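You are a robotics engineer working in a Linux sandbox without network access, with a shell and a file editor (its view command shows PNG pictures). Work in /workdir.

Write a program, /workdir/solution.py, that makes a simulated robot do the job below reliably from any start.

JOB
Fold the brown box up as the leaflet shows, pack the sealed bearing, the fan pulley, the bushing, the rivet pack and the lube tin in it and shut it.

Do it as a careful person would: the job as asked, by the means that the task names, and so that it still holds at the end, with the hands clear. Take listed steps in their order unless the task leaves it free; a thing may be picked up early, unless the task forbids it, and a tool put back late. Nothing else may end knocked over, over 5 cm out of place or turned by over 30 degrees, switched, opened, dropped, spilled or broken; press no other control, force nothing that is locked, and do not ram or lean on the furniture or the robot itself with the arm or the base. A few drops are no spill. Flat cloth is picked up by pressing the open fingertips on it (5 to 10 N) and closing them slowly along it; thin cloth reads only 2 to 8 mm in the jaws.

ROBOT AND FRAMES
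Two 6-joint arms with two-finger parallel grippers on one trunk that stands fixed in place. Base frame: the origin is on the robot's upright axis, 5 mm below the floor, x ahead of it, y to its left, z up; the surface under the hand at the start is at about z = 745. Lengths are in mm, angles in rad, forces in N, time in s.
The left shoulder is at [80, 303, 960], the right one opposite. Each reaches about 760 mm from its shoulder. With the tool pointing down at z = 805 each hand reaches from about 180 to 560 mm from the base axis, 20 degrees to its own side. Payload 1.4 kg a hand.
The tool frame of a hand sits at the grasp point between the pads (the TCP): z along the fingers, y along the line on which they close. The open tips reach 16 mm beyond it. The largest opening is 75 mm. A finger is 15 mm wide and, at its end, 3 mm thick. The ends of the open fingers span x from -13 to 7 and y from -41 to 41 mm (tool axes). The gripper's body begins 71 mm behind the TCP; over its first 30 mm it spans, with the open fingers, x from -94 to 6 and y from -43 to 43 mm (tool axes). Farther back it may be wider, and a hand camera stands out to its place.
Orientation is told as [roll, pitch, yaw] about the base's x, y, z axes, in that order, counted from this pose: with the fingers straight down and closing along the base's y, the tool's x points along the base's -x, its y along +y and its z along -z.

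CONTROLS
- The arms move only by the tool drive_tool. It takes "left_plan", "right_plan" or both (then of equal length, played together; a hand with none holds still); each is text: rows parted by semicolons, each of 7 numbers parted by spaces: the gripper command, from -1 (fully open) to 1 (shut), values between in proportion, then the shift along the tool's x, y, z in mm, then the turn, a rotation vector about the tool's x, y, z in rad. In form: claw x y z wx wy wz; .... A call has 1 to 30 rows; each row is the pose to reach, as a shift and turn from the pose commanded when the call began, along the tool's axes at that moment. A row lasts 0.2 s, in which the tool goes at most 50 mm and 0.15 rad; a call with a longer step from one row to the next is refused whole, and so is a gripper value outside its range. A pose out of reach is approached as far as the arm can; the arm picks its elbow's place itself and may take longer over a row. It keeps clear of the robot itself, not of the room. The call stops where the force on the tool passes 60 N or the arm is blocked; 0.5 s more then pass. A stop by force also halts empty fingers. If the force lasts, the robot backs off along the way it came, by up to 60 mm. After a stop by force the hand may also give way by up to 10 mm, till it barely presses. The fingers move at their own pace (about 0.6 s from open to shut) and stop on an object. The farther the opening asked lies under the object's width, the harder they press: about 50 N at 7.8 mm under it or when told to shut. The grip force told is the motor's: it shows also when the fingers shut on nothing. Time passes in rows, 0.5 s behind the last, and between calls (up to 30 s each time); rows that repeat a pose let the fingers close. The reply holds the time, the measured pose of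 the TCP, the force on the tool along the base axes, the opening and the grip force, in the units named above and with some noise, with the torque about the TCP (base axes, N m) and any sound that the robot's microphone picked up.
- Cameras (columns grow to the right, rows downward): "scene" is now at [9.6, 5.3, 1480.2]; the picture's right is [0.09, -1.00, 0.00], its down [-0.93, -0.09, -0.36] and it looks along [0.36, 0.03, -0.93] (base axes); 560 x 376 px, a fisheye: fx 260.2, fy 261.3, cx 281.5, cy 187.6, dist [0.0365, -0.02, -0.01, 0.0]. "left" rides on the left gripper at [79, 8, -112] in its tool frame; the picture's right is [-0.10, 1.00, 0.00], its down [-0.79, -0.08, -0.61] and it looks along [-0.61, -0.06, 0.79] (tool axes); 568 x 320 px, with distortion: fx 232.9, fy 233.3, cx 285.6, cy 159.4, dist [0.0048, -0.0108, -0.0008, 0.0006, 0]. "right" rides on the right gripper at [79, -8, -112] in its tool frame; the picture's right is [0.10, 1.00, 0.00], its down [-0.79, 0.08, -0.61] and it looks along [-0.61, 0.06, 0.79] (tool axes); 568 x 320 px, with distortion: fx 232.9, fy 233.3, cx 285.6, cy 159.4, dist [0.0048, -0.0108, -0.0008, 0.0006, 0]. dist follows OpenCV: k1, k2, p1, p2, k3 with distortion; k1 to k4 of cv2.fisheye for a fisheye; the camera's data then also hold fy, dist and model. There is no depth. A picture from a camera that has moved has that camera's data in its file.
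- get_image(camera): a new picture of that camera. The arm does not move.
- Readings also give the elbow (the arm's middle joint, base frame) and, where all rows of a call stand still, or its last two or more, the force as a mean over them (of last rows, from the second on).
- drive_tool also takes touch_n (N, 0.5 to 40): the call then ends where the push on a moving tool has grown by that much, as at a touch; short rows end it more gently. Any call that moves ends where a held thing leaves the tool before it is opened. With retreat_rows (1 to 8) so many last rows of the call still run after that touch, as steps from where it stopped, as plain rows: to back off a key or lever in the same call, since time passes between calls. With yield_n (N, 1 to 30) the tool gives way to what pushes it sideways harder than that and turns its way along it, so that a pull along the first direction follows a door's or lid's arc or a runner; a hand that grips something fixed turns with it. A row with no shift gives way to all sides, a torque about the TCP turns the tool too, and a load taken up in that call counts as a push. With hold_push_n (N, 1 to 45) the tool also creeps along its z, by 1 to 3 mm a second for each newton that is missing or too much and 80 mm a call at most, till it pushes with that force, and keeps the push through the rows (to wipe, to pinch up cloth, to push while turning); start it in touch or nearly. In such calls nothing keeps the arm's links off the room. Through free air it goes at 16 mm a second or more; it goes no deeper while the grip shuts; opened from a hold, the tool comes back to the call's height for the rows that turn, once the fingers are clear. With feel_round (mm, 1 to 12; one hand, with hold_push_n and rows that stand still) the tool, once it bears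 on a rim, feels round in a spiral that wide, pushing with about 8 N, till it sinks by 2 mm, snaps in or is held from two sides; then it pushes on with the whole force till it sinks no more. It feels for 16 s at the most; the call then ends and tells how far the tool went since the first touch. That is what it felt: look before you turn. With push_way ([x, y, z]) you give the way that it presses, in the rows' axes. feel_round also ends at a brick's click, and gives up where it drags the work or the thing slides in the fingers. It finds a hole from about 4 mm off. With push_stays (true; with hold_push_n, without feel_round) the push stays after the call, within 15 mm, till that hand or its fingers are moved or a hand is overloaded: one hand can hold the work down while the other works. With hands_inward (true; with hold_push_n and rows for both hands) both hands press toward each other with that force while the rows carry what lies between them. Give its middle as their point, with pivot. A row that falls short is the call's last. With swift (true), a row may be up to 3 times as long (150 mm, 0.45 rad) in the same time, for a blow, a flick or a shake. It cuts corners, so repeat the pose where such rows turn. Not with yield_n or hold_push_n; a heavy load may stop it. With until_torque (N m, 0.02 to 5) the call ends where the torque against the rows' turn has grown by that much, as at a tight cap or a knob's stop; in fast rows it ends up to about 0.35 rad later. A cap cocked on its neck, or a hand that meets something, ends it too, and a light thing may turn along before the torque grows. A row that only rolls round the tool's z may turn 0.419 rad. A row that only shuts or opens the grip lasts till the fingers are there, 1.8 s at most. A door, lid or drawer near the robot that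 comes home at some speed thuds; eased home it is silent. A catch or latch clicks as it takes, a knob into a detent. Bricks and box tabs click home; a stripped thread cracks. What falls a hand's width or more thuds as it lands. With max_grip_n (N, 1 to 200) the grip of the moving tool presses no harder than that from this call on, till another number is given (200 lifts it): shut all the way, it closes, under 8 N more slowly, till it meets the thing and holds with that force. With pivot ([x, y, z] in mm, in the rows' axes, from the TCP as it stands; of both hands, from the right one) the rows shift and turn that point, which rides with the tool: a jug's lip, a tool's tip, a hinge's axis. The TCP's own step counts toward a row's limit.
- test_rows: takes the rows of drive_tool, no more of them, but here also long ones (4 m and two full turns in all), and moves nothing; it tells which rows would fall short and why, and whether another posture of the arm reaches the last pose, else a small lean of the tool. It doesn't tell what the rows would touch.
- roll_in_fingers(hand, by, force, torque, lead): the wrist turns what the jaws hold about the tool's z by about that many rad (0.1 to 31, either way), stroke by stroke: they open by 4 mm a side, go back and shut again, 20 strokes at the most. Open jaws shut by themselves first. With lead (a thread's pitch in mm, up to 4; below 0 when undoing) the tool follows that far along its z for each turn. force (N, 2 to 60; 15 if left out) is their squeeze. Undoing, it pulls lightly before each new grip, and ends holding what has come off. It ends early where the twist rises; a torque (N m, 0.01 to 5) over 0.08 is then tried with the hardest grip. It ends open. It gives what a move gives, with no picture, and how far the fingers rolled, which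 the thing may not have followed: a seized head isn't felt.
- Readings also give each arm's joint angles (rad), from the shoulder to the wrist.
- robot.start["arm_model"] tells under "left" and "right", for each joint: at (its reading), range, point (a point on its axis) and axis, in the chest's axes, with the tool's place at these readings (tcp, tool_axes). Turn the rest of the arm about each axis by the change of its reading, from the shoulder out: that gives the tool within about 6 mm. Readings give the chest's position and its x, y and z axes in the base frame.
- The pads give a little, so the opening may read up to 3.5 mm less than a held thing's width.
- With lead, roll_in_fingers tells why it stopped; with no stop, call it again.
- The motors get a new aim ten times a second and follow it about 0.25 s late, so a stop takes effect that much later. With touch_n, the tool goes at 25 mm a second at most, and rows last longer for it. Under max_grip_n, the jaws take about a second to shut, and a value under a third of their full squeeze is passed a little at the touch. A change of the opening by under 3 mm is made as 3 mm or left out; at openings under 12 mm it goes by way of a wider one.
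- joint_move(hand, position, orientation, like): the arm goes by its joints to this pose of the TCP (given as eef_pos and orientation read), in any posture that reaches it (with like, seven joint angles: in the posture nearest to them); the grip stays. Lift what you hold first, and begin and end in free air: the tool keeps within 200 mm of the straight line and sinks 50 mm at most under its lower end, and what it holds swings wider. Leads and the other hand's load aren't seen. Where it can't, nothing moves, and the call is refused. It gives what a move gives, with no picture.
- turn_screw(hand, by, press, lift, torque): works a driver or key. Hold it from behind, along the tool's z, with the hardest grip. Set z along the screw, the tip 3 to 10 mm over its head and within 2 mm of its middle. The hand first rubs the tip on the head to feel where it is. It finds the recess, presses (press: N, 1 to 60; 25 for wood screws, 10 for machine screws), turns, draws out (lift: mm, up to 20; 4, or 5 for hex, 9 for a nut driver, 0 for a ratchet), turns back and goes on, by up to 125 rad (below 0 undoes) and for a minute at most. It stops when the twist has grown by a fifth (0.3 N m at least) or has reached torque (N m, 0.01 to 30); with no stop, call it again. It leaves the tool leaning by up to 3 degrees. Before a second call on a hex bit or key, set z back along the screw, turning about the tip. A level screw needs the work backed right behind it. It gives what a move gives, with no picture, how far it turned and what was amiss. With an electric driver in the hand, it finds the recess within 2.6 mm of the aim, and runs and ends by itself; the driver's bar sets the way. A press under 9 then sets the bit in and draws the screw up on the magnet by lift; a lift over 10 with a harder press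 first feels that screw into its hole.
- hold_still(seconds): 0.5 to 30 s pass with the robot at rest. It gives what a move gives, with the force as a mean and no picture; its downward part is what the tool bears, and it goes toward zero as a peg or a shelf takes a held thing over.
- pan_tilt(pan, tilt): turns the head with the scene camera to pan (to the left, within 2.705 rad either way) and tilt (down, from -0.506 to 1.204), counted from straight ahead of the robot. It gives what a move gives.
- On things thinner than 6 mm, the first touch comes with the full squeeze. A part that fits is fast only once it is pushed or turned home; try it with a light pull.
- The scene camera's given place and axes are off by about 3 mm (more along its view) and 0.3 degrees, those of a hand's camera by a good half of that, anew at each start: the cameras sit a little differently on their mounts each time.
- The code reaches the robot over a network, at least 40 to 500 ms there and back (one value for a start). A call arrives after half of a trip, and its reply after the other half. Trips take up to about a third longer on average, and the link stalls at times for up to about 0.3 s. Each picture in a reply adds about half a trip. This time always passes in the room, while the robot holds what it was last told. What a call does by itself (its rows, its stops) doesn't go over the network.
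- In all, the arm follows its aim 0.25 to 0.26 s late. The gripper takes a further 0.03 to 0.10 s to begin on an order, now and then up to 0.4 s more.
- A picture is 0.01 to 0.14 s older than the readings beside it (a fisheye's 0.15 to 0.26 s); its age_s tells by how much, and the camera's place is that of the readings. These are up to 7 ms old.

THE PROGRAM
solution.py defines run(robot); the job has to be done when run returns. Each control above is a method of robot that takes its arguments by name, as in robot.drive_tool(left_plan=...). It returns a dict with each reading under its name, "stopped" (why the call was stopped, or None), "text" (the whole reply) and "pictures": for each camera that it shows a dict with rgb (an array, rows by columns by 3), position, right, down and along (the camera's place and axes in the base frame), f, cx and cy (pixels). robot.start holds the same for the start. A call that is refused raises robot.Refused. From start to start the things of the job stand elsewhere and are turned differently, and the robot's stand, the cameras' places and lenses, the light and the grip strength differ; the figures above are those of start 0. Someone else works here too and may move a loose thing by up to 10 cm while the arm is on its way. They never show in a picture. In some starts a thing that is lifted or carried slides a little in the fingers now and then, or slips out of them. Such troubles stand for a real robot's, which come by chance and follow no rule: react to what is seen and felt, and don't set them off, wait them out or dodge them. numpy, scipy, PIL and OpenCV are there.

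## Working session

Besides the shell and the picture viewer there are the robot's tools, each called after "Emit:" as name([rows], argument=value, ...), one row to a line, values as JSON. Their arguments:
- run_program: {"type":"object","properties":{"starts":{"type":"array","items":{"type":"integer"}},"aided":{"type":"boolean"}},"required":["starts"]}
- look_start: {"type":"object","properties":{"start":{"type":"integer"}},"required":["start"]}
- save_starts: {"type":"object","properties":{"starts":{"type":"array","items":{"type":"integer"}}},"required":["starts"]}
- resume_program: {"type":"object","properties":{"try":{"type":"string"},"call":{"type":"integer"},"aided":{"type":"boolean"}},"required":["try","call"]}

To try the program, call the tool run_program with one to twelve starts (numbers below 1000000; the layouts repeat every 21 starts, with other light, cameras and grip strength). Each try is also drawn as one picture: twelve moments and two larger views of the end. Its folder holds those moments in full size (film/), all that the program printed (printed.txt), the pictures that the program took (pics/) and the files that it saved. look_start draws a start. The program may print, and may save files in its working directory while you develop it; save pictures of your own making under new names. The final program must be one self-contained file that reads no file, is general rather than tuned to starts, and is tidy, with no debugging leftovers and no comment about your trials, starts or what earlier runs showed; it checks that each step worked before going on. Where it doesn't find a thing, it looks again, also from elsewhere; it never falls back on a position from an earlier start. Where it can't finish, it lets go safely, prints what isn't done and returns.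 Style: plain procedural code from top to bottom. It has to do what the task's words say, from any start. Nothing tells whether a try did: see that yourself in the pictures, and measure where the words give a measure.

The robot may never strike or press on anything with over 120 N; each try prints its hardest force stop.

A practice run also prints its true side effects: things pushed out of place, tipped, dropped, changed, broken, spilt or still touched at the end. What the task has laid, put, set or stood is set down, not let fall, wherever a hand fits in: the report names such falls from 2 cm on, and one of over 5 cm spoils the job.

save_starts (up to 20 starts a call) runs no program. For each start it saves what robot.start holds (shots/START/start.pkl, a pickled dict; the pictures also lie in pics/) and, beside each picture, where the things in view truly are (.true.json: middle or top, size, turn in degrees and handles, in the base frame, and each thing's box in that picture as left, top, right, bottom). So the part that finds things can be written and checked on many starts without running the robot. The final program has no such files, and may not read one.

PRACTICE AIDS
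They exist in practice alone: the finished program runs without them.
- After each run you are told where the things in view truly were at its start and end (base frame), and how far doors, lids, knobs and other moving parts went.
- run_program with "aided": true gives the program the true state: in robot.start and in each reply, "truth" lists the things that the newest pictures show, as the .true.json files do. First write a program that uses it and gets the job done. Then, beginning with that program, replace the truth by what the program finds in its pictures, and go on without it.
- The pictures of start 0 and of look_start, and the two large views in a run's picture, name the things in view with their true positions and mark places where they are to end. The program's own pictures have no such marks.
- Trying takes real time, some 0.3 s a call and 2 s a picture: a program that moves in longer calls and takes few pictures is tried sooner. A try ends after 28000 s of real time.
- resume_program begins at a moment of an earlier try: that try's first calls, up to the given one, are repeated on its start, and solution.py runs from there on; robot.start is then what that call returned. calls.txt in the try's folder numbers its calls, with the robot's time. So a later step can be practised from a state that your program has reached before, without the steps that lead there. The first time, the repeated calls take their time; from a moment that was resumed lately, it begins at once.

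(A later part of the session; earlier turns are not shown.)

```bash
cd /workdir && cat src/j_fold.py
```

```text
# ---------------------------------------------------------------- folding

SET = 0.59                      # the share of a fold that stays when it has been held for some seconds
PINCH_PRESS = 33.0


def crease_point(name, option, finger, spot, roll, gap, force=(0, 0), skew=0.0):
    """The jaws lie across a crease, with the tip of the outer (1) or inner (-1) finger at a spot.

    The spot and the force are counted outward and upward from the crease; the roll leans the hand inward.
    """
    along, flip, pitch = option
    hinge, axis, outward, up = hinge_frame(name)
    R = turn(axis, roll) @ turn(EZ, flip * skew) @ hand_axes(flip * outward, pitch)
    return place(hinge + along * axis + spot[0] * outward + spot[1] * up, R,
                 fingertip(finger * flip * gap / 2, pitch), gap, force[0] * outward + force[1] * up)


def crease_options(alongs, *more):
    return list(product(alongs, (1, -1), PITCHES, *more))


def crease_cost(along, flip, pitch, roll=-0.35):
    return abs(along) / 200 + abs(pitch - 0.2) / 2 + abs(roll + 0.35) / 2


def polar(radius, angle):
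    return radius * vec(np.cos(angle), np.sin(angle))


def pinch_point(name, option, anchor, roll, gap, press=0.0, order=None, push=0.0):
    """The inner fingertip stands this far inside a crease, and the hand is rolled about it.

    The jaws are a little askew, so that the outer finger meets the card's edge with its lowest corner.
    """
    p, R, _, force = crease_point(name, option, -1, (-anchor, CARD / 2), roll, gap, (-push, -press), 2.5 * DEG)
    return p, R, order or gap, force


def pinch_task(name, width, roll):
    def keys(*option):
        return [shifted(pinch_point(name, option, 67 - width, 15 * DEG, 75), 55 * EZ),
                pinch_point(name, option, 67 - width, 0, 75, PINCH_PRESS),
                pinch_point(name, option, 67 - width, roll, 65, PINCH_PRESS - 4),
                pinch_point(name, option, 45, 28 * DEG, 25, PINCH_PRESS - 4)]

    return crease_options((-25, 0, 25)), keys, lambda along, _, pitch: abs(along) / 200 + abs(pitch - 0.05) / 2


def meet_edge(arm, at, flip):
    """Close the outer fingertip onto a flat edge, just clear of the table, and set it down there."""
    def tilt():
        return flip * tool_pose(arm)[1][2, 1]

    def tilt_to(goal):
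        way = np.sign(goal - tilt())
        step = true_joints_for(arm, *at(0.01 * way, 75)[:2]) - true_joints_for(arm, *at(0, 75)[:2])
        steps.append("%.1f/" % (75 * tilt()))  # DEV
        for _ in range(12):
            if way * (goal - tilt()) > 0:
                send_rows([arm], np.array([[np.r_[arm.command + step, arm.gap]]]))
                steps.append("." )  # DEV

    steps = []  # DEV
    tilt_to(min(tilt(), -2.2 / 75))
    on_table = tilt()
    tilt_to(on_table + 0.25 / 75)
    grip(arm, grip(arm, 45, 9) - 3, 17)
    tilt_to(min(tilt(), on_table + 0.1 / 75))
    log("  tilt", "".join(steps) + "%.1f" % (75 * tilt()), arm.read_grip)  # DEV
    return tilt()


def pinch(arm, name, option, width, start, angle, roll):
    """One stroke toward an angle: one fingertip pins the card while the other carries the panel's edge over.

    Returns the angle that the stroke should have reached, or 0 if the edge got away at once.
    """
    anchor, flat = min(67 - width * np.cos(start), 48), start < 21 * DEG

    def at(*arguments):
        return pinch_point(name, option, anchor, *arguments)

    def slant(now):
        return np.arcsin(np.minimum(np.sin(start) + anchor / width * np.sin(now), 0.995))

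    def span(now):
        return anchor * np.cos(now) + width * np.cos(slant(now))

    tilt, push = (-3.6 if flat else 2) / 75, world.edge_push
    move(arm, shifted(at(0, 75), 45 * EZ), shifted(at(tilt, 75), 8 * EZ), step=10, free=True)
    move(arm, *[at(tilt, 75, press) for press in (0, 4, PINCH_PRESS)], step=3)
    if flat:
        # Only friction lifts a flat edge: the jaws keep closing, to squeeze as hard as the inner fingertip holds.
        rolls = np.linspace(meet_edge(arm, at, option[1]) + DEG, roll, 22)
        first = arm.read_gap  # DEV
        gaps = span(rolls) + np.clip(arm.read_gap - span(0), -8, 3)
        orders = gaps - np.interp(rolls / DEG, (-1, 3, 12, 30), (6.2, 7.5, 10, 14))
        play(arm, [at(now, gap, PINCH_PRESS + push, order, push) for now, gap, order in zip(rolls, gaps, orders)],
             hold=2, max_grip_n=30)
    else:
        grip(arm, 45, 9)
        first = arm.read_gap  # DEV
        least = anchor * np.cos(roll) + max(width * np.cos(angle - roll), 2) + 1
        move(arm, *[at(now, span(now), PINCH_PRESS, max(span(now) - 14, least), push / 3)
                    for now in np.linspace(0, roll, 8)[1:]], step=8, hold=2, max_grip_n=11)
    reached = min(roll + slant(roll), angle) * (arm.read_grip > 1)
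    slid = (at(roll, arm.read_gap)[0] - tool_pose(arm)[0]) @ hinge_frame(name)[2]
    if slid > 15:
        world.most_push = max(push - 2, -2)
    world.edge_push = min(push + 3 * (flat and (slid < -12 or not reached)), world.most_push)
    if reached and anchor > 37 and angle > roll + np.pi / 2:
        gap = (anchor * np.sin(angle) + CARD / 2 * (1 + np.cos(angle))) / np.sin(angle - roll)
        move(arm, at(roll, gap, PINCH_PRESS, gap - 2), step=3, hold=2, max_grip_n=25)
        reached = angle * (arm.read_grip > 1)
    if reached == angle:
        wait(8)
    show(arm, "pinch %.0f %s%d %s want %.0f" % (anchor, "pe"[int(flat)], push, vec(first, arm.read_gap, arm.read_grip, slid), reached / DEG), fingertip(-option[1] * arm.read_gap / 2, option[2]))  # DEV
    move(arm, at(roll - 3 * DEG, 75, 20), at(roll - 11 * DEG, 75, 3), shifted(at(15 * DEG, 75), 6 * EZ), step=5)
    move(arm, shifted(at(15 * DEG, 75), 55 * EZ), free=True)
    if not arm.in_step:
        take_control(arm)
    world.strokes[name].append(reached)
    return reached


def fold_panel(name, angle):
    """Fold a panel to an angle, stroke by stroke."""
    width = PANELS[name].width * world.x[SIZE]
    arm, option = take_places("fold the " + name, pinch_task(name, width, 31 * DEG))
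    pose, strokes = world.x[POSE], world.strokes[name]
    for _ in range(8):
        start = np.clip(angle_of(name), 0, 0.7 * strokes[-1] + 5 * DEG)
        reached = pinch(arm, name, option, width, start, angle, 31 * DEG)
        expect(name, max(strokes) * (SET if angle in strokes else 0.5), (7 if reached else 15) * DEG)
        look(arm)
        if reached == angle or pose_distance(pose, world.x[POSE]) > 25:
            break
    if strokes.count(angle) > 1 and angle_of(name) > SET * angle / 2:
        world.x[crease(name)] = SET * angle         # seen edge-on, an upright panel shows its angle poorly
    leave(arm)


def lift_inner_wall():
    arm, option = take_places("lift the inner wall", pinch_task("wall top", 53, 42 * DEG))
    start = max(front_angles()[1], 0)
    expect("wall top", 0, 2 * DEG)
    expect("inner wall", max(start, 0.4 * pinch(arm, "wall top", option, 53, start, 75 * DEG, 42 * DEG)))
    look(arm)
    leave(arm)


EAR_SPOTS = {(x, y): 0.2 * (y < 0) for x in (-50, 0, 50) for y in (-155, 200, 280)}


def fold_ear(name, angle):
    """Take an ear loosely between the jaws from above and twist it round its crease, with its side wall upright."""
    side = PANELS[name].parent
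    start, first_side = angle_of(name), angle_of(side)

    def at(option, now, gap=8.0, side_angle=np.pi / 2):
        flip, lean, heading = option
        hinge, axis, outward, inward = hinge_frame(name, with_angles({side: side_angle}))
        along = blend(outward, inward, now)
        R = turn(blend(EX, EY, heading), lean) @ hand_axes(flip * unit(cross(along, EZ)))
        return place(hinge + 37 * along, R, vec(-8, 0, 16), gap + 20 * abs(R[:, 1] @ axis))

    def keys(*option):
        first = at(option, start, 30, first_side)
        return [shifted(first, 55 * EZ), first] + [at(option, now) for now in np.linspace(start, angle, 4)[1:]]

    options = list(product((1, -1), vec(0, 7, 14, 20) * DEG, np.arange(-150, -29, 30) * DEG))
    arm, option = take_places("fold the " + name, (options, keys, lambda _, lean, __: 2 * lean),
                              holding(EAR_SPOTS, 18), [name])
    move(arm, keys(*option)[1], at(option, start), step=10, hold=1, free=True, max_grip_n=40)
    work(arm, [at(option, now) for now in np.linspace(start, angle, 19)], 14)
    show(arm, "ear", vec(-8, 0, 16))  # DEV
    wait(7)
    stays = SET * (angle - 5 * DEG)
    work(arm, [at(option, now, gap) for now, gap in np.linspace((angle, 8), (stays, 36), 8)[1:]], 16)
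    move(arm, shifted(arm.aim, 40 * EZ), shifted(arm.aim, 60 * EZ, 75))
    expect(name, stays)
    expect(side, 79 * DEG, 5 * DEG)
    look(arm)
    leave(arm)


def front_angles():
    wall, top, inner = (world.x[crease(name)] for name in FRONT)
    return wall, top + inner


FLOOR_SPOTS = {(x, y): abs(x) / 400 + 0.25 * (y > 90) for x in (-30, 0, 30) for y in (25, 50, 70, 115)}


def raise_front():
    """Take the lifted inner wall between the pads and carry it up till the front wall stands."""
    wall, hem = front_angles()

    def at(option, wall, gap=0.0, pull=0.0):
        slope = 48 * DEG + wall / 2
        return crease_point("front wall", option, 1, polar(55, wall) + polar(27, slope), slope - np.pi / 2, gap,
                            polar(pull, wall + np.pi / 2))

    def under(option, away):
        slope = max(wall + hem, 50 * DEG)
        edge = polar(55, wall) + polar(46, wall + hem) - (0, CARD / 2)
        spot = edge - polar(min((edge[1] - 1) / np.sin(slope), 22), slope) + away
        return crease_point("front wall", option, 1, spot, slope - np.pi / 2, 36)

    def keys(*option):
        return [under(option, (35, 45)), under(option, (2, 0)), at(option, 60 * DEG, 40),
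                at(option, 90 * DEG)]

    arm, option = take_places("raise the front wall", (crease_options((-25, 0, 25)), keys, crease_cost),
                              holding(FLOOR_SPOTS, 25), FRONT)
    move(arm, under(option, (24, 1)), step=10, free=True)
    move(arm, under(option, (1, 0)), step=5)
    show(arm, "under", fingertip(option[1] * 18, option[2]))  # DEV
    work(arm, between(arm.aim, at(option, wall), 8), max_grip_n=30, hold=2)
    show(arm, "clamp %s" % arm.read_gap, fingertip(0, option[2]))  # DEV
    if arm.read_gap < 1:
        for name in FRONT[1:]:
            expect(name, 0, 2 * DEG)
        raise Failed("the fingers missed the inner wall")
    bend(arm, [at(option, now, pull=3.5) for now in np.linspace(wall + 0.1, 90 * DEG, 15)])
    wait(7)
    work(arm, [at(option, now * DEG) for now in (80, 70, 60)], 12)
    grip(arm, 40, 30)
    move(arm, shifted(arm.aim, 45 * EZ, 75))
    expect("front wall", 48 * DEG)
    expect("inner wall", hem)
    look(arm)
    leave(arm)


HEM_ROLL = -28 * DEG
RAIL, RAIL_PITCH = vec(-84, 0, -66), -28 * DEG      # the gripper's far rail, and the pitch that sets it on a wall


def hem_push(option, wall, hem, effort=1.0, away=(0, 0)):
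    """The inner fingertip pushes on the inner wall, and the outer finger is just outside the front wall."""
    slope = (wall + hem) / DEG
    spot = polar(55, wall) + polar(35, wall + hem) + polar(CARD / 2, wall + hem - np.pi / 2) + away
    gap = np.interp(slope, (180, 200), (42, 35))
    force = effort * polar(np.interp(slope, (100, 170, 205), (1.5, 7, 12)), min(slope + 100, 270) * DEG)
    return crease_point("front wall", option, -1, spot, HEM_ROLL, gap, force)


def hem_squeeze(option, share):
    """The outer fingertip stays on the front wall while the jaws shut and the hand comes upright."""
    roll = (1 - share) * HEM_ROLL
    return crease_point("front wall", option, 1, (CARD / 2, 23), roll, 36 - 27 * share, polar(14, roll - np.pi / 2))


def hem_press(option, press, gap=0.0):
    """The jaws are round the doubled front wall, and the gripper's rail presses on its top."""
    p, R, _, force = crease_point("front wall", (*option[:2], RAIL_PITCH), 0, (-3.5, 17), 0.0, gap, (0, -press))
    return p, R, gap, np.r_[force[:3], RAIL]


def roll_hem():
    """Push the inner wall over the ears, squeeze it against the front wall and press its tabs home."""
    wall, hem = front_angles()

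    def keys(*option):
        return [hem_push(option, wall, hem, 0, (15, lift)) for lift in (45, 5)] \
            + [hem_push(option, np.pi / 2, np.pi / 2), hem_squeeze(option, 1), hem_press(option, 50)]

    options = [(-flip * along, flip, pitch) for along, flip, pitch in crease_options((40, 55))]
    arm, option = take_places("roll the inner wall over", (options, keys, lambda _, __, pitch: abs(pitch) / 2),
                              holding(FLOOR_SPOTS, 22), FRONT + FRONT_EARS)
    move(arm, keys(*option)[1], step=10, free=True, max_grip_n=200)
    hems = np.maximum(np.linspace(55 * DEG, 120 * DEG, 14), hem)
    work(arm, [hem_push(option, *state) for state in np.linspace((wall, hem, 0.5), (82 * DEG, hems[0], 1), 8)]
         + [hem_push(option, 85 * DEG, now) for now in hems], 9, hold=3)
    for effort in (1.4, 1.8):
        hem_state(arm, "down")  # DEV
        if tool_point(arm, fingertip(0, option[2]))[2] > box_point(0, 0, 35)[2]:
            work(arm, [hem_push(option, 85 * DEG, hems[-1], effort)], hold=4)
    hem_state(arm, "down")  # DEV
    squeezes = [hem_squeeze(option, share) for share in np.linspace(0, 1, 9)]
    work(arm, [(p, R, (gap - 4) * (gap > 16), force) for p, R, gap, force in squeezes], 4, hold=10)
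    hem_state(arm, "squeeze")  # DEV
    if 5 < arm.read_gap < 21:
        lock_hem(arm, option)
    move(arm, shifted(arm.aim, 0))
    move(arm, shifted(arm.aim, 0, 40.0 if world.locked else 75.0), hold=2, max_grip_n=30)
    move(arm, shifted(arm.aim, 70 * EZ), step=10)
    angles = (90, 82, 98, 90, 90, 89, 89) if world.locked else (50, 25, 72)
    for name, angle in zip(FRONT + FRONT_EARS + WALLS[:2], angles):
        expect(name, angle * DEG, DEG if world.locked else 7 * DEG)
    leave(arm)


def lock_hem(arm, option):
    """Squeeze the walls together, ease the grip so that they can slide in it, and press till the tabs click."""
    clicks = world.clicks
    work(arm, [hem_press(option, 6)], 4, hold=2, max_grip_n=4)
    for _ in range(3):
        work(arm, [hem_press(option, 4)], hold=9, max_grip_n=200)
        hem_state(arm, "tight")  # DEV
        for force in (14, 26, 36, 45, 54, 54):
            work(arm, [hem_press(option, force)], hold=9, max_grip_n=4)
            hem_state(arm, "press %d" % force)  # DEV
            if world.clicks - clicks >= 2:
                world.locked = True
                return


def lid_angles():
    return vec(world.x[crease("back wall")], world.x[crease("lid")])


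def lid_ridge(wall, lid):
    """Where the flap's crease is, counted from the back wall's crease."""
    return polar(48, wall) + polar(173, wall + lid)


TRAY_SPOTS = {(x, y): abs(x) / 200 for x in (-30, 0, 30) for y in (-40, -20, 0, 30)}


def lift_lid():
    """Lift the lid by its upright flap, so that a finger gets under it."""
    flap, top = world.x[crease("flap")], 70 * DEG

    def at(option, slope, gap):
        roll = max(slope + flap - 92 * DEG, -40 * DEG)
        spot = lid_ridge(0.8 * slope, 0.2 * slope) + polar(18, slope + flap) + polar(min(gap / 2, 9), roll)
        return crease_point("back wall", option, 1, spot, roll, gap)

    def keys(*option):
        first = at(option, 0, 30)
        return [shifted(first, -55 * first[1][:, 2]), first, at(option, top, 0)]

    arm, option = take_places("lift the lid", (crease_options((-25, 0, 25)), keys, crease_cost),
                              holding(TRAY_SPOTS, 15), LID)
    move(arm, at(option, 0, 30), step=10, free=True)
    grip(arm, 0, 20)
    work(arm, [at(option, now, 0) for now in np.linspace(0, top, 10)], 15)
    wait(7)
    work(arm, [at(option, now, 0) for now in np.linspace(top, 0.35 * top, 6)], 15)
    grip(arm, 40, 20)
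    move(arm, shifted(arm.aim, -50 * arm.aim[1][:, 2], 75))
    expect("back wall", 26 * DEG)
    expect("lid", 0, 3 * DEG)
    look(arm)
    leave(arm)


def lid_push(option, angles, away=0.0, force=(0, 0), gap=0.0):
    """A fingertip lies against the lid's outer face near the flap; the other one takes over as the lid sinks."""
    along, twist, pitch = option
    hinge, axis, outward, up = hinge_frame("back wall")
    slope = np.sum(angles)
    lean = np.interp(slope / DEG, (20, 90), (36, 25)) * DEG
    spot = lid_ridge(*angles) - polar(26, max(slope, np.pi / 2 - lean)) + polar(CARD / 2 + away, slope - np.pi / 2)
    R = turn(axis, -lean - 17 * DEG * abs(np.sin(twist))) @ turn(outward, pitch) @ turn(EZ, twist) @ hand_axes(-axis)
    first, second = (vec(6 * np.cos(twist), side * np.sign(twist) * gap / 2, 16) for side in (1, -1))
    normal = blend(outward, up, slope - np.pi / 2)
    sunk = max(normal @ R @ (first - second), 0)
    tip = hinge + along * axis + spot[0] * outward + max(spot[1], 14) * up + sunk * normal
    return tip - R @ first, R, gap, np.r_[force[0] * outward + force[1] * up, second if sunk else first]


LID_OPTIONS = list(product((-20, 0, 20), vec(-90, -60, -30, 0, 30, 60, 90) * DEG, vec(-25, -12, 0, 12, 25) * DEG))


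def lid_cost(along, _, pitch):
    return abs(along) / 100 + abs(pitch) / 2


def raise_back():
    """Push the lid up from behind till the back wall stands, and keep it there to set the creases."""
    start, end = np.minimum(lid_angles(), vec(20, 0) * DEG), vec(90, 25) * DEG

    def keys(*option):
        first = lid_push(option, start, 12)
        return [shifted(first, 45 * hinge_frame("back wall")[2] + 15 * EZ), first,
                lid_push(option, end / 2), lid_push(option, end)]

    arm, option = take_places("raise the back wall", (LID_OPTIONS, keys, lid_cost), holding(TRAY_SPOTS, 15), LID)
    move(arm, keys(*option)[1], step=10, free=True)
    work(arm, [lid_push(option, now) for now in np.r_[np.linspace(start, (end[0], 15 * DEG), 14), [end]]], 14)
    wait(9)
    work(arm, [lid_push(option, now) for now in np.linspace(end, 0.4 * end, 8)], 25)
    move(arm, shifted(arm.aim, 60 * hinge_frame("back wall")[2]))
    expect("back wall", 48 * DEG)
    expect("lid", 11 * DEG, 4 * DEG)
    leave(arm)


def straddle(option, slope, ahead, depth, force=(0, 0), gap=58.0, finger=1, slid=0.0):
    """The inner fingertip lies on the sloping lid; the outer one is this far ahead of its end and under its face."""
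    tilt = np.arcsin(depth / gap)
    spot = (slid - 183, 48) + polar(173 + ahead, slope * DEG) + polar(CARD / 2 - depth, slope * DEG + np.pi / 2)
    if finger < 0:
        spot = spot - polar(gap, slope * DEG - tilt)
    return crease_point("front wall", option, finger, spot, slope * DEG - tilt, gap, force)


def front_stop(option, away=0.0, height=30.0):
    """The shut fingers stand against the outside of the front wall."""
    return crease_point("front wall", option, 0, (5 + away, height), -38 * DEG, 0.0)


def back_stop(option, away=0.0, force=(0, 0), height=27.0):
    """The shut fingers lean against the top of the back wall."""
    hinge, axis, outward, up = hinge_frame("back wall")
    R = turn(axis, -7 * DEG) @ turn(outward, option[2]) @ hand_axes(-np.sign(option[1]) * outward)
    return place(hinge + (10 + away) * outward + (height + 20) * up, R, vec(-6, 0, -4), 0.0,
                 force[0] * outward + force[1] * up)


OVER = vec(90, 45) * DEG


def swing_keys(*option):
    first = lid_push(option, np.minimum(lid_angles(), vec(45, 8) * DEG), 20, gap=55)
    return [shifted(first, 45 * hinge_frame("back wall")[2]), first, lid_push(option, OVER, gap=55),
            lid_push(option, vec(90, 62) * DEG, gap=55), back_stop(option, 0, (-9, -5))]


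def tuck_keys(*option):
    return [front_stop(option, 30, 70), front_stop(option), straddle(option, 42, 32, 24),
            straddle(option, 12, -10, 30, (-8, -2)), straddle(option, 0, 12, -8, (0, -14), 75, -1)]


SWING = [option for option in LID_OPTIONS if abs(option[1]) > 1], swing_keys, lid_cost
TUCK = crease_options([0]), tuck_keys, crease_cost


def plan_shutting(parts):
    """The rating, arm and option for the hand in front of the box, and those for the hand behind it."""
    return [(ranked(*task, [arm], parts, card_blocks(LID)) or [(0, arm, None)])[0]
            for task, arm in ((TUCK, world.front_arm), (SWING, other(world.front_arm)))]


def place_for_shutting(pull):
    place_box([TUCK, SWING], lambda: min(plan[0] for plan in plan_shutting([])), pull)


def shut_lid():
    """Swing the lid over, bend its flap in behind the front wall and press it home."""
    def both(front_points, back_points, rows):
        paths = [[point for a, b in zip([arm.aim] + points, points) for point in between(a, b, rows)]
                 for arm, points in ((front, front_points), (back, back_points))]
        room = 0 if front.in_step and back.in_step else 16 * hinge_frame("back wall")[2]    # they came too close
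        play_joints([track(front, paths[0]), track(back, [(p + room, *others) for p, *others in paths[1]])])
        front.aim, back.aim = front_points[-1], back_points[-1]
        show(front, "f", fingertip(grasp[1] * front.read_gap / 2, grasp[2])); show(back, " b", back.aim[3][3:]); take_view(front)  # DEV

    place_for_shutting(0.3)
    (_, front, grasp), (_, back, option) = plan_shutting(part_blocks())
    if not (grasp and option):
        raise Failed("the arms have no room to shut the lid")
    log("plan shut", np.round(grasp, 1), np.round(option, 1))  # DEV
    start = np.minimum(lid_angles(), vec(45, 8) * DEG)
    travel(front, front_stop(grasp, 30, 70))
    move(front, front_stop(grasp), max_grip_n=40)
    travel(back, swing_keys(*option)[0])
    look(back)
    move(back, swing_keys(*option)[1], step=10, free=True)
    move(back, *[lid_push(option, now, gap=55) for now in np.linspace(start, OVER, 8)[1:]],
         lid_push(option, vec(90, 62) * DEG, 0, (0, -2), 55), step=14)
    expect("back wall", 85 * DEG, 3 * DEG)
    expect("lid", 62 * DEG)
    look(back)
    move(front, front_stop(grasp, 30), front_stop(grasp, 35, 150), straddle(grasp, 42, 32, 30), step=20)
    move(front, straddle(grasp, 21, 32, 24, (0, -1), finger=-1), step=8)
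    show(front, "on", fingertip(grasp[1] * 29, grasp[2]))  # DEV
    move(back, shifted(back.aim, 25 * EZ + 20 * hinge_frame("back wall")[2]), back_stop(option, 40, height=80),
         back_stop(option, 25), step=15)
    expect("lid", 72 * DEG)
    look(front)
    both([front.aim], [back_stop(option, -3, (-2, -1))], 5)
    both([straddle(grasp, 21, 14, 25, (-2, -2), slid=6), straddle(grasp, 21, -10, 30, (-8, -3), slid=12)],
         [back_stop(option, -6, (-4, -3)), back_stop(option, -12, (-10, -5))], 5)
    both([straddle(grasp, 11, -10, 30, (-8, -3), slid=14)], [back_stop(option, -14, (-10, -5))], 5)
    both([straddle(grasp, 7, -2, 18, (-7, -8), 62, slid=14), straddle(grasp, 0, 12, -8, (0, -14), 75, -1, slid=14)],
         [back_stop(option, -14, (-9, -5)), back_stop(option, -14, (-4, -5))], 5)
    wait(8)
    both([shifted(front.aim, 0), shifted(front.aim, 50 * EZ)], [back.aim, back.aim], 5)
    move(back, back_stop(option, -14), back_stop(option, 30), back_stop(option, 40, height=80), step=6)
    for name in LID[:2]:
        expect(name, np.pi / 2)
    expect("flap", 85 * DEG)
    leave(back)
```

```bash
cd /workdir && cat src/a_base.py src/e_move.py src/k_run.py
```

```text
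"""Fold the spares box, pack the five parts into it and shut it.

Lengths are in mm, forces in N, angles in rad. The box frame has its origin in the middle of the
floor panel, y toward the lid and z up. Most geometry functions also take stacks of their arguments.
"""
import re
from itertools import product
from types import SimpleNamespace

import cv2
import numpy as np
from scipy.spatial.transform import Rotation

EX, EY, EZ = np.eye(3)
TOOL_DOWN = np.diag([-1.0, 1.0, -1.0])
DEG = np.pi / 180

world = SimpleNamespace()


class Failed(Exception):
    """A step could not be completed."""


# ---------------------------------------------------------------- geometry

def vec(*values):
    return np.array(values, float)


def norm(v):
    return np.sqrt(dot(v, v))


def dot(a, b):
    return (a * b).sum(-1)


def unit(v):
    return v / np.maximum(norm(v), 1e-9)[..., None]


def cross(a, b):
    return a[..., [1, 2, 0]] * b[..., [2, 0, 1]] - a[..., [2, 0, 1]] * b[..., [1, 2, 0]]


def apply(R, v):
    return (R @ v[..., None])[..., 0]


def inverse(R):
    return np.swapaxes(R, -1, -2)


def blend(a, b, angle):
    """The direction that lies at this angle from a toward b."""
    return np.cos(angle)[..., None] * a + np.sin(angle)[..., None] * b


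def rot(vector):
    angle = norm(vector)[..., None, None]
    K = cross(np.eye(3), unit(vector)[..., None, :])
    return np.eye(3) + np.sin(angle) * K + (1 - np.cos(angle)) * (K @ K)


def turn(axis, angle):
    return rot(axis * np.asarray(angle)[..., None])


def rotvec(R):
    return Rotation.from_matrix(R).as_rotvec()


def wrap(angle):
    return (angle + np.pi) % (2 * np.pi) - np.pi


# ---------------------------------------------------------------- motion

REST_JOINTS = vec(-0.15, -0.45, 2.25, 1.25, np.pi / 2, 0)


def call(name, **arguments):
    reply = getattr(world.robot, name)(**arguments)
    if "left_eef_pos" in reply:
        for arm in world.arms:
            read_arm(arm, reply)
    world.clicks += str(reply.get("heard")).count("click")
    world.last = reply  # DEV
    note_truth(reply)  # DEV
    [log("HEARD", line) for line in reply["text"].split("\n") if re.search("sound|hear|click|thud", line)]  # DEV
    return reply


def friction_lead(arm, load, way):
    """How far the command has to run ahead for each joint to move the given way."""
    learnt = np.where(way > 0, arm.extra[0], arm.extra[1])
    return way * (FRICTION + LOAD_FRICTION * np.abs(load)) + learnt


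def plan_commands(arm, joints, gaps, forces):
    """Joint commands that allow for friction, sag and the force to be exerted."""
    weight, push = joint_loads(arm, joints, forces)
    push = push / np.maximum(strain(arm, joints, push), 1)[:, None]
    at, way, run, ways = true_joints(arm), arm.way, np.zeros(6), []
    for q, rising in zip(joints, np.diff(norm(push), prepend=np.inf) > 0.5):
        moving = np.abs(q - at) > 0.0015
        run = np.where(moving, np.where(np.sign(q - at) == way, run, 0) + np.abs(q - at), run)
        way = np.where(moving, np.sign(q - at), 0 if rising else way)
        at = np.where(moving, q, at)
        ways.append(way)
    lead = friction_lead(arm, weight + push, np.array(ways)) + push / STIFFNESS
    read = joints - joint_error(world.x[arm.cal], weight + STIFFNESS * lead)
    low = np.maximum(arm.limits[:, 0] + 0.01, [-3, -3, FOREARM_BEND + 0.1, -3, 0, -3])
    commands = np.c_[np.clip(read + lead, low, arm.limits[:, 1] - 0.01), gaps]
    return SimpleNamespace(commands=commands, way=way, run=run, read=read[-1])


def send_rows(arms, commands, **options):
    """Play joint commands (rows by arms by 7) in one call; returns how many of them were played."""
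    plans = {}
    for k, arm in enumerate(arms):
        (p0, R0), (p, R) = chain(arm, arm.command)[:2], chain(arm, commands[:, k, :6])[:2]
        rows = np.c_[np.clip(1 - commands[:, k, 6] / 37.5, -1, 1), (p - p0) @ R0, rotvec(R0.T @ R)]
        plans[arm.hand + "_plan"] = ";".join(" ".join("%.5f" % v for v in row) for row in rows)
    reply = call("drive_tool", **plans, **options)
    why = reply["stopped"] or " ".join(reply[key] for key in reply if "out of reach" in key)
    row = re.search(r"row (\d+)", why)
    played = min(int(row[1]), len(commands)) if row else len(commands)
    for k, arm in enumerate(arms):
        arm.command, arm.gap = commands[played - 1, k, :6], commands[played - 1, k, 6]
        arm.in_step &= not why
    why and log("CUT", why)  # DEV
    if reply["stopped"] or re.search(r"short by \d\d", why):
        recover(arms, reply["stopped"])
    return played if reply["stopped"] else len(commands)


def wait(seconds):
    stopped = call("hold_still", seconds=seconds)["stopped"]
    if stopped:
        recover(world.arms, stopped)


def recover(arms, stopped):
    """Take up the commands again after a call was cut short; only the loss of a touch is harmless."""
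    harmful = stopped and ("left the tool" not in stopped or any(arm.load for arm in arms))
    reply = call("hold_still", seconds=1)
    for arm in world.arms if harmful else arms:
        recover_command(arm, reply)
    if harmful:
        raise Failed("a move was cut short: " + stopped)


def recover_command(arm, reply):
    """After a stop, work out the pose that the robot now aims at from the force that it reads."""
    p, _, points, axes = chain(arm, arm.q)
    torque = 1e-3 * cross(axes, p - points) @ reply[arm.hand + "_contact_force"] \
        + axes @ reply[arm.hand + "_wrist_torque"]
    arm.command, arm.in_step = arm.q - torque / STIFFNESS, False
    arm.aim = here(arm)


def send_commands(arms, commands, **options):
    """Play joint commands, with as many rows between them and in as many calls as it takes."""
    while len(commands):
        knots = np.concatenate([[[np.r_[arm.command, arm.gap] for arm in arms]], commands])
        size = np.abs(np.diff(knots[..., :6], axis=0)).max((1, 2)) / 0.2
        for k, arm in enumerate(arms):
            p, R = chain(arm, knots[:, k, :6])[:2]
            size = np.maximum.reduce([size, norm(np.diff(p, axis=0)) / 47,
                                      norm(rotvec(inverse(R[:-1]) @ R[1:])) / 0.142])
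        rows = np.concatenate([np.linspace(a, b, int(s) + 2)[1:] for a, b, s in zip(knots, knots[1:], size)])
        commands = rows[send_rows(arms, rows[:30], **options):]


def play_joints(tracks, hold=0, free=False, **options):
    """Follow (arm, joints, gaps, forces) tracks together. Free moves also teach the joint friction."""
    arms = [track[0] for track in tracks]
    plans = [plan_commands(*track) for track in tracks]
    rows = np.arange(max(len(plan.commands) for plan in plans) + hold)
    send_commands(arms, np.stack([plan.commands.take(rows, 0, mode="clip") for plan in plans], 1), **options)
    for arm, plan in zip(arms, plans):
        arm.way = plan.way
        if free and arm.in_step:
            change = 0.4 * np.clip(plan.read - arm.q, -0.02, 0.02) * (plan.run > 0.03)
            arm.extra = arm.extra + [change * (plan.way > 0), change * (plan.way < 0)]


def track(arm, path):
    p, R, gaps, forces = (values[0] for values in stack([path]))
    joints = true_joints_for(arm, p, R)
    if joint_margin(arm, joints).min() < -0.2:
        raise Failed("a pose is out of the %s arm's reach" % arm.hand)
    return arm, joints, gaps, forces


def play(arm, path, **options):
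    """Follow a path of (position, axes, gap, force) points, one every 0.2 s."""
    play_joints([track(arm, path)], **options)
    arm.aim = path[-1]


def place(point, R, tool, gap, force=np.zeros(3)):
    """The path point that has this point of the tool at that point of the room."""
    return point - R @ tool, R, gap, np.r_[force, tool]


def between(start, end, count):
    turning = rotvec(end[1] @ start[1].T)
    shares = np.arange(1, count + 1) / count
    gaps = start[2] + (end[2] - start[2]) * shares
    gaps *= (gaps > 12) | (end[2] > 0)                  # the jaws skip small orders, so they are shut in one step
    return [(start[0] + (end[0] - start[0]) * t, rot(turning * t) @ start[1], gap, start[3] + (end[3] - start[3]) * t)
            for t, gap in zip(shares, gaps)]


def through(start, points, step):
    """A path from a start (left out) through the points, in steps of about this length."""
    path = [start]
    for end in points:
        last = path[-1]
        size = max(norm(end[0] - last[0]), 80 * norm(rotvec(end[1] @ last[1].T))) / step
        path += between(last, end, int(max(size, norm(end[3][:3] - last[3][:3]) / 9)) + 1)
    return path[1:]


def here(arm):
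    return (*tool_pose(arm), arm.gap, NO_FORCE)


def shifted(point, shift, gap=None):
    return point[0] + shift, point[1], point[2] if gap is None else gap, np.r_[0, 0, 0, point[3][3:]]


def move(arm, *points, step=15.0, **options):
    play(arm, through(arm.aim, points, step), **options)


def grip(arm, gap, force):
    """Work the fingers alone; returns the opening that they come to."""
    rows = np.array([[np.r_[arm.command, gap]]] * 5)
    rows[0, 0, 5] -= 0.008 * (arm.way[5] or 1)          # a row that moves does not wait for the jaws
    send_rows([arm], rows, max_grip_n=force)
    arm.aim = (*arm.aim[:2], gap, arm.aim[3])
    return arm.read_gap


def joint_line(knots, step):
    return np.concatenate([np.linspace(a, b, int(np.abs(b - a).max() / step) + 2)[1:]
                           for a, b in zip(knots, knots[1:])])


def find_route(arm, start, goal, gap, blocks):
    """Joint-space corners of a clear route; near its ends it may pass as close as they lie."""
    ends = np.array([start, goal])
    room, tips = clearance(arm, ends, gap, blocks), true_chain(arm, ends)[0]

    def clear(a, b):
        q = joint_line([a, b], 0.04)
        away = norm(true_chain(arm, q)[0][:, None] - tips)
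        wanted = np.minimum((np.minimum(room, 12) - 4 + 0.2 * away).min(1), 25)
        return (clearance(arm, q, gap, blocks) > wanted).all()

    if clear(start, goal):
        return [start, goal]
    lifts = [np.zeros(6), vec(0, -0.2, 0.05, 0.1, 0, 0), vec(0, -0.45, 0.15, 0.15, 0, 0)]
    firsts, lasts = ([q for q in (np.clip(end + lift, *(arm.limits + [0.15, -0.15]).T) for lift in lifts)
                      if clear(end, q)] for end in ends)
    random = np.random.default_rng(0)
    for spread in (0, 0.2, 0.4, 0.7):
        vias = start + (goal - start) * random.uniform(0.2, 0.8, (60, 1)) \
            + spread * (random.normal(size=(60, 6)) - [0, 1.2, 0, 0, 0, 0])
        vias = vias[(joint_margin(arm, vias) > 0.1) & (clearance(arm, vias, gap, blocks) > 30)]
        middles = [[q] for q in sorted(vias, key=lambda q: norm(q - ends).sum())[:12]] if spread else [[]]
        for middle, first, last in product(middles, firsts, lasts):
            knots = [first] + middle + [last]
            if all(clear(a, b) for a, b in zip(knots, knots[1:])):
                return [start] + knots + [goal]
    raise Failed("the %s arm has no clear route" % arm.hand)


def travel_joints(arm, goal, gap=None):
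    gap = arm.gap if gap is None else gap
    route = find_route(arm, true_joints(arm), goal, max(gap, arm.read_gap), everything_but(arm))
    joints = joint_line(route, 0.01)
    p, R = true_chain(arm, joints)[:2]
    steps = np.maximum.reduce([norm(np.diff(p, axis=0)) / 40, np.abs(np.diff(joints, axis=0)).max(1) / 0.16,
                               norm(np.diff(R, axis=0).reshape(-1, 9)) / 0.17])
    rows = np.r_[np.nonzero(np.diff(np.floor(np.r_[0, np.cumsum(steps)] + 0.5)))[0], -1]
    play_joints([(arm, joints[rows], np.full(len(rows), gap), NO_FORCE)], hold=1, free=True)
    arm.aim = (p[-1], R[-1], gap, NO_FORCE)


def travel(arm, point):
    """Go to a point in free air by a clear route."""
    travel_joints(arm, true_joints_for(arm, *point[:2]), point[2])
    if not arm.in_step:
        take_control(arm)
        move(arm, shifted(point, 0), hold=1)


def at_rest(arm):
    return np.abs(true_joints(arm) - REST_JOINTS).max() < 0.15


def rest(arm):
    if not at_rest(arm):
        travel_joints(arm, REST_JOINTS)
    if not arm.in_step:
        take_control(arm)


def take_control(arm):
    """Make the robot's own idea of the commanded pose known, by commanding the present one."""
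    p, R = arm.read_p + 5 * EZ, arm.read_R
    call("joint_move", hand=arm.hand, position=p.tolist(), like=np.insert(arm.q, 2, 0).tolist(),
         orientation=Rotation.from_matrix(R @ TOOL_DOWN).as_euler("xyz").tolist())
    arm.command, arm.in_step = solve_joints(arm, p, R), True
    arm.aim = here(arm)


# ---------------------------------------------------------------- the job

def let_go():
    """Set down what a hand still holds, and take both hands out of the way."""
    for arm in world.arms:
        if not at_rest(arm):
            arm.aim, held, arm.load = here(arm), arm.load and arm.read_gap > 20, None
            if held:
                move(arm, shifted(arm.aim, (table_height() + 20 - arm.aim[0][2]) * EZ), step=5)
            grip(arm, min(arm.read_gap + 16, 75), 20)
            backs = [shifted(arm.aim, 45 * EZ - length * arm.aim[1][:, 2]) for length in (20, 60)]
            if arm.aim[0][2] < table_height() + 150:
                move(arm, max(backs, key=lambda point: min(joint_margin(arm, true_joints_for(arm, *point[:2])), 0.1)))
    doubt_all()
    for arm in sorted(world.arms, key=lambda arm: -arm.read_p[2]):
        rest(arm)


def achieve(what, done, action, tries=6):
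    """Repeat an action till it is seen to have worked."""
    for _ in range(tries):
        if done():
            return
        checkpoint(what)  # DEV
        try:
            action()
        except Failed as trouble:
            print("%s: %s" % (what, trouble))
            log("TROUBLE", trouble)  # DEV
            let_go()
            take_stock()
    if not done():
        raise Failed("could not " + what)


def fold(name, least, action, tries=6):
    achieve("fold the " + name, lambda: angle_of(name) > least * DEG, action, tries)


def fold_tray():
    world.work_pose[0] = 410
    for name in sorted(WALLS[:2], key=lambda name: -plan_hands(pinch_task(name, 48, 31 * DEG), None, (), [])[0]):
        fold(name, 72, lambda: fold_panel(name, 142 * DEG))
    for name in FRONT_EARS:
        fold(name, 70, lambda: fold_ear(name, 147 * DEG))
    for name in ("left back ear", "right back ear"):
        fold(name, 76, lambda: fold_ear(name, (110 if angle_of(name) < 40 * DEG else 162) * DEG))


def fold_front():
    world.work_pose[0] = 435
    fold("front wall", 30, lambda: raise_front() if angle_of(*FRONT) > 10 * DEG else lift_inner_wall(), 16)
    achieve("lock the inner wall", lambda: world.locked and angle_of("front wall") > 75 * DEG, roll_hem, 9)


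def fold_lid():
    for name in ("left wing", "right wing"):
        fold(name, 84, lambda: fold_panel(name, 160 * DEG))
    fold("flap", 48, lambda: fold_panel("flap", 100 * DEG))
    achieve("lift the lid", lambda: angle_of("back wall", "lid") > 14 * DEG, lift_lid)
    achieve("raise the back wall", lambda: angle_of("back wall", "lid") > 42 * DEG, raise_back)


def pack(name):
    """Take a part one move toward its place in the box, which is slid aside if it stands in the way."""
    if not plan_packing(world.parts[name])[1]:
        middle = [(box_point(0, 0, CARD / 2), heading, 0) for heading in HEADINGS]
        place_box([grasp_task(middle, 15 * DEG, 60)], lambda: GOOD_RATING * bool(plan_packing(world.parts[name])[1]))
    action, plan = plan_packing(world.parts[name])
    if not plan:
        raise Failed("no hand gets at the " + name)
    log("pack", name, plan[0].hand[0], *[vec(*o) for o in plan[1:3]]) if action is transfer else log("drag", name, plan[0].hand[0], vec(*plan[1]))  # DEV
    action(world.parts[name], *plan)
    take_stock()


def pack_parts():
    world.work_pose += vec(-10, -20 * world.front_arm.side, 20 * DEG * world.front_arm.side)
    place_for_shutting(3)
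    world.tray_ready = True
    for name in sorted(PARTS, key=lambda name: (name != "bushing",
                                                -norm(world.parts[name].centre - world.front_arm.shoulder))):
        achieve("pack the " + name, lambda: name in world.packed, lambda: pack(name), 9)


def shut_box():
    achieve("shut the lid", lambda: angle_of("back wall", "lid") > 170 * DEG, shut_lid)


def run(robot):
    begin(robot)
    steps = [("finding the things", survey), ("folding the sides and ears", fold_tray),
             ("folding the front wall", fold_front), ("folding the back wall and lid", fold_lid),
             ("packing the parts", pack_parts), ("shutting the box", shut_box)]
    try:
        while steps:
            steps[0][1]()
            steps.pop(0)
    except (Failed, robot.Refused) as trouble:
        print("Stopped, %s. Not done: %s." % (trouble, ", ".join(name for name, _ in steps)))
        try:
            let_go()
        except (Failed, robot.Refused) as more:
            print("The hands are not fully clear:", more)
```

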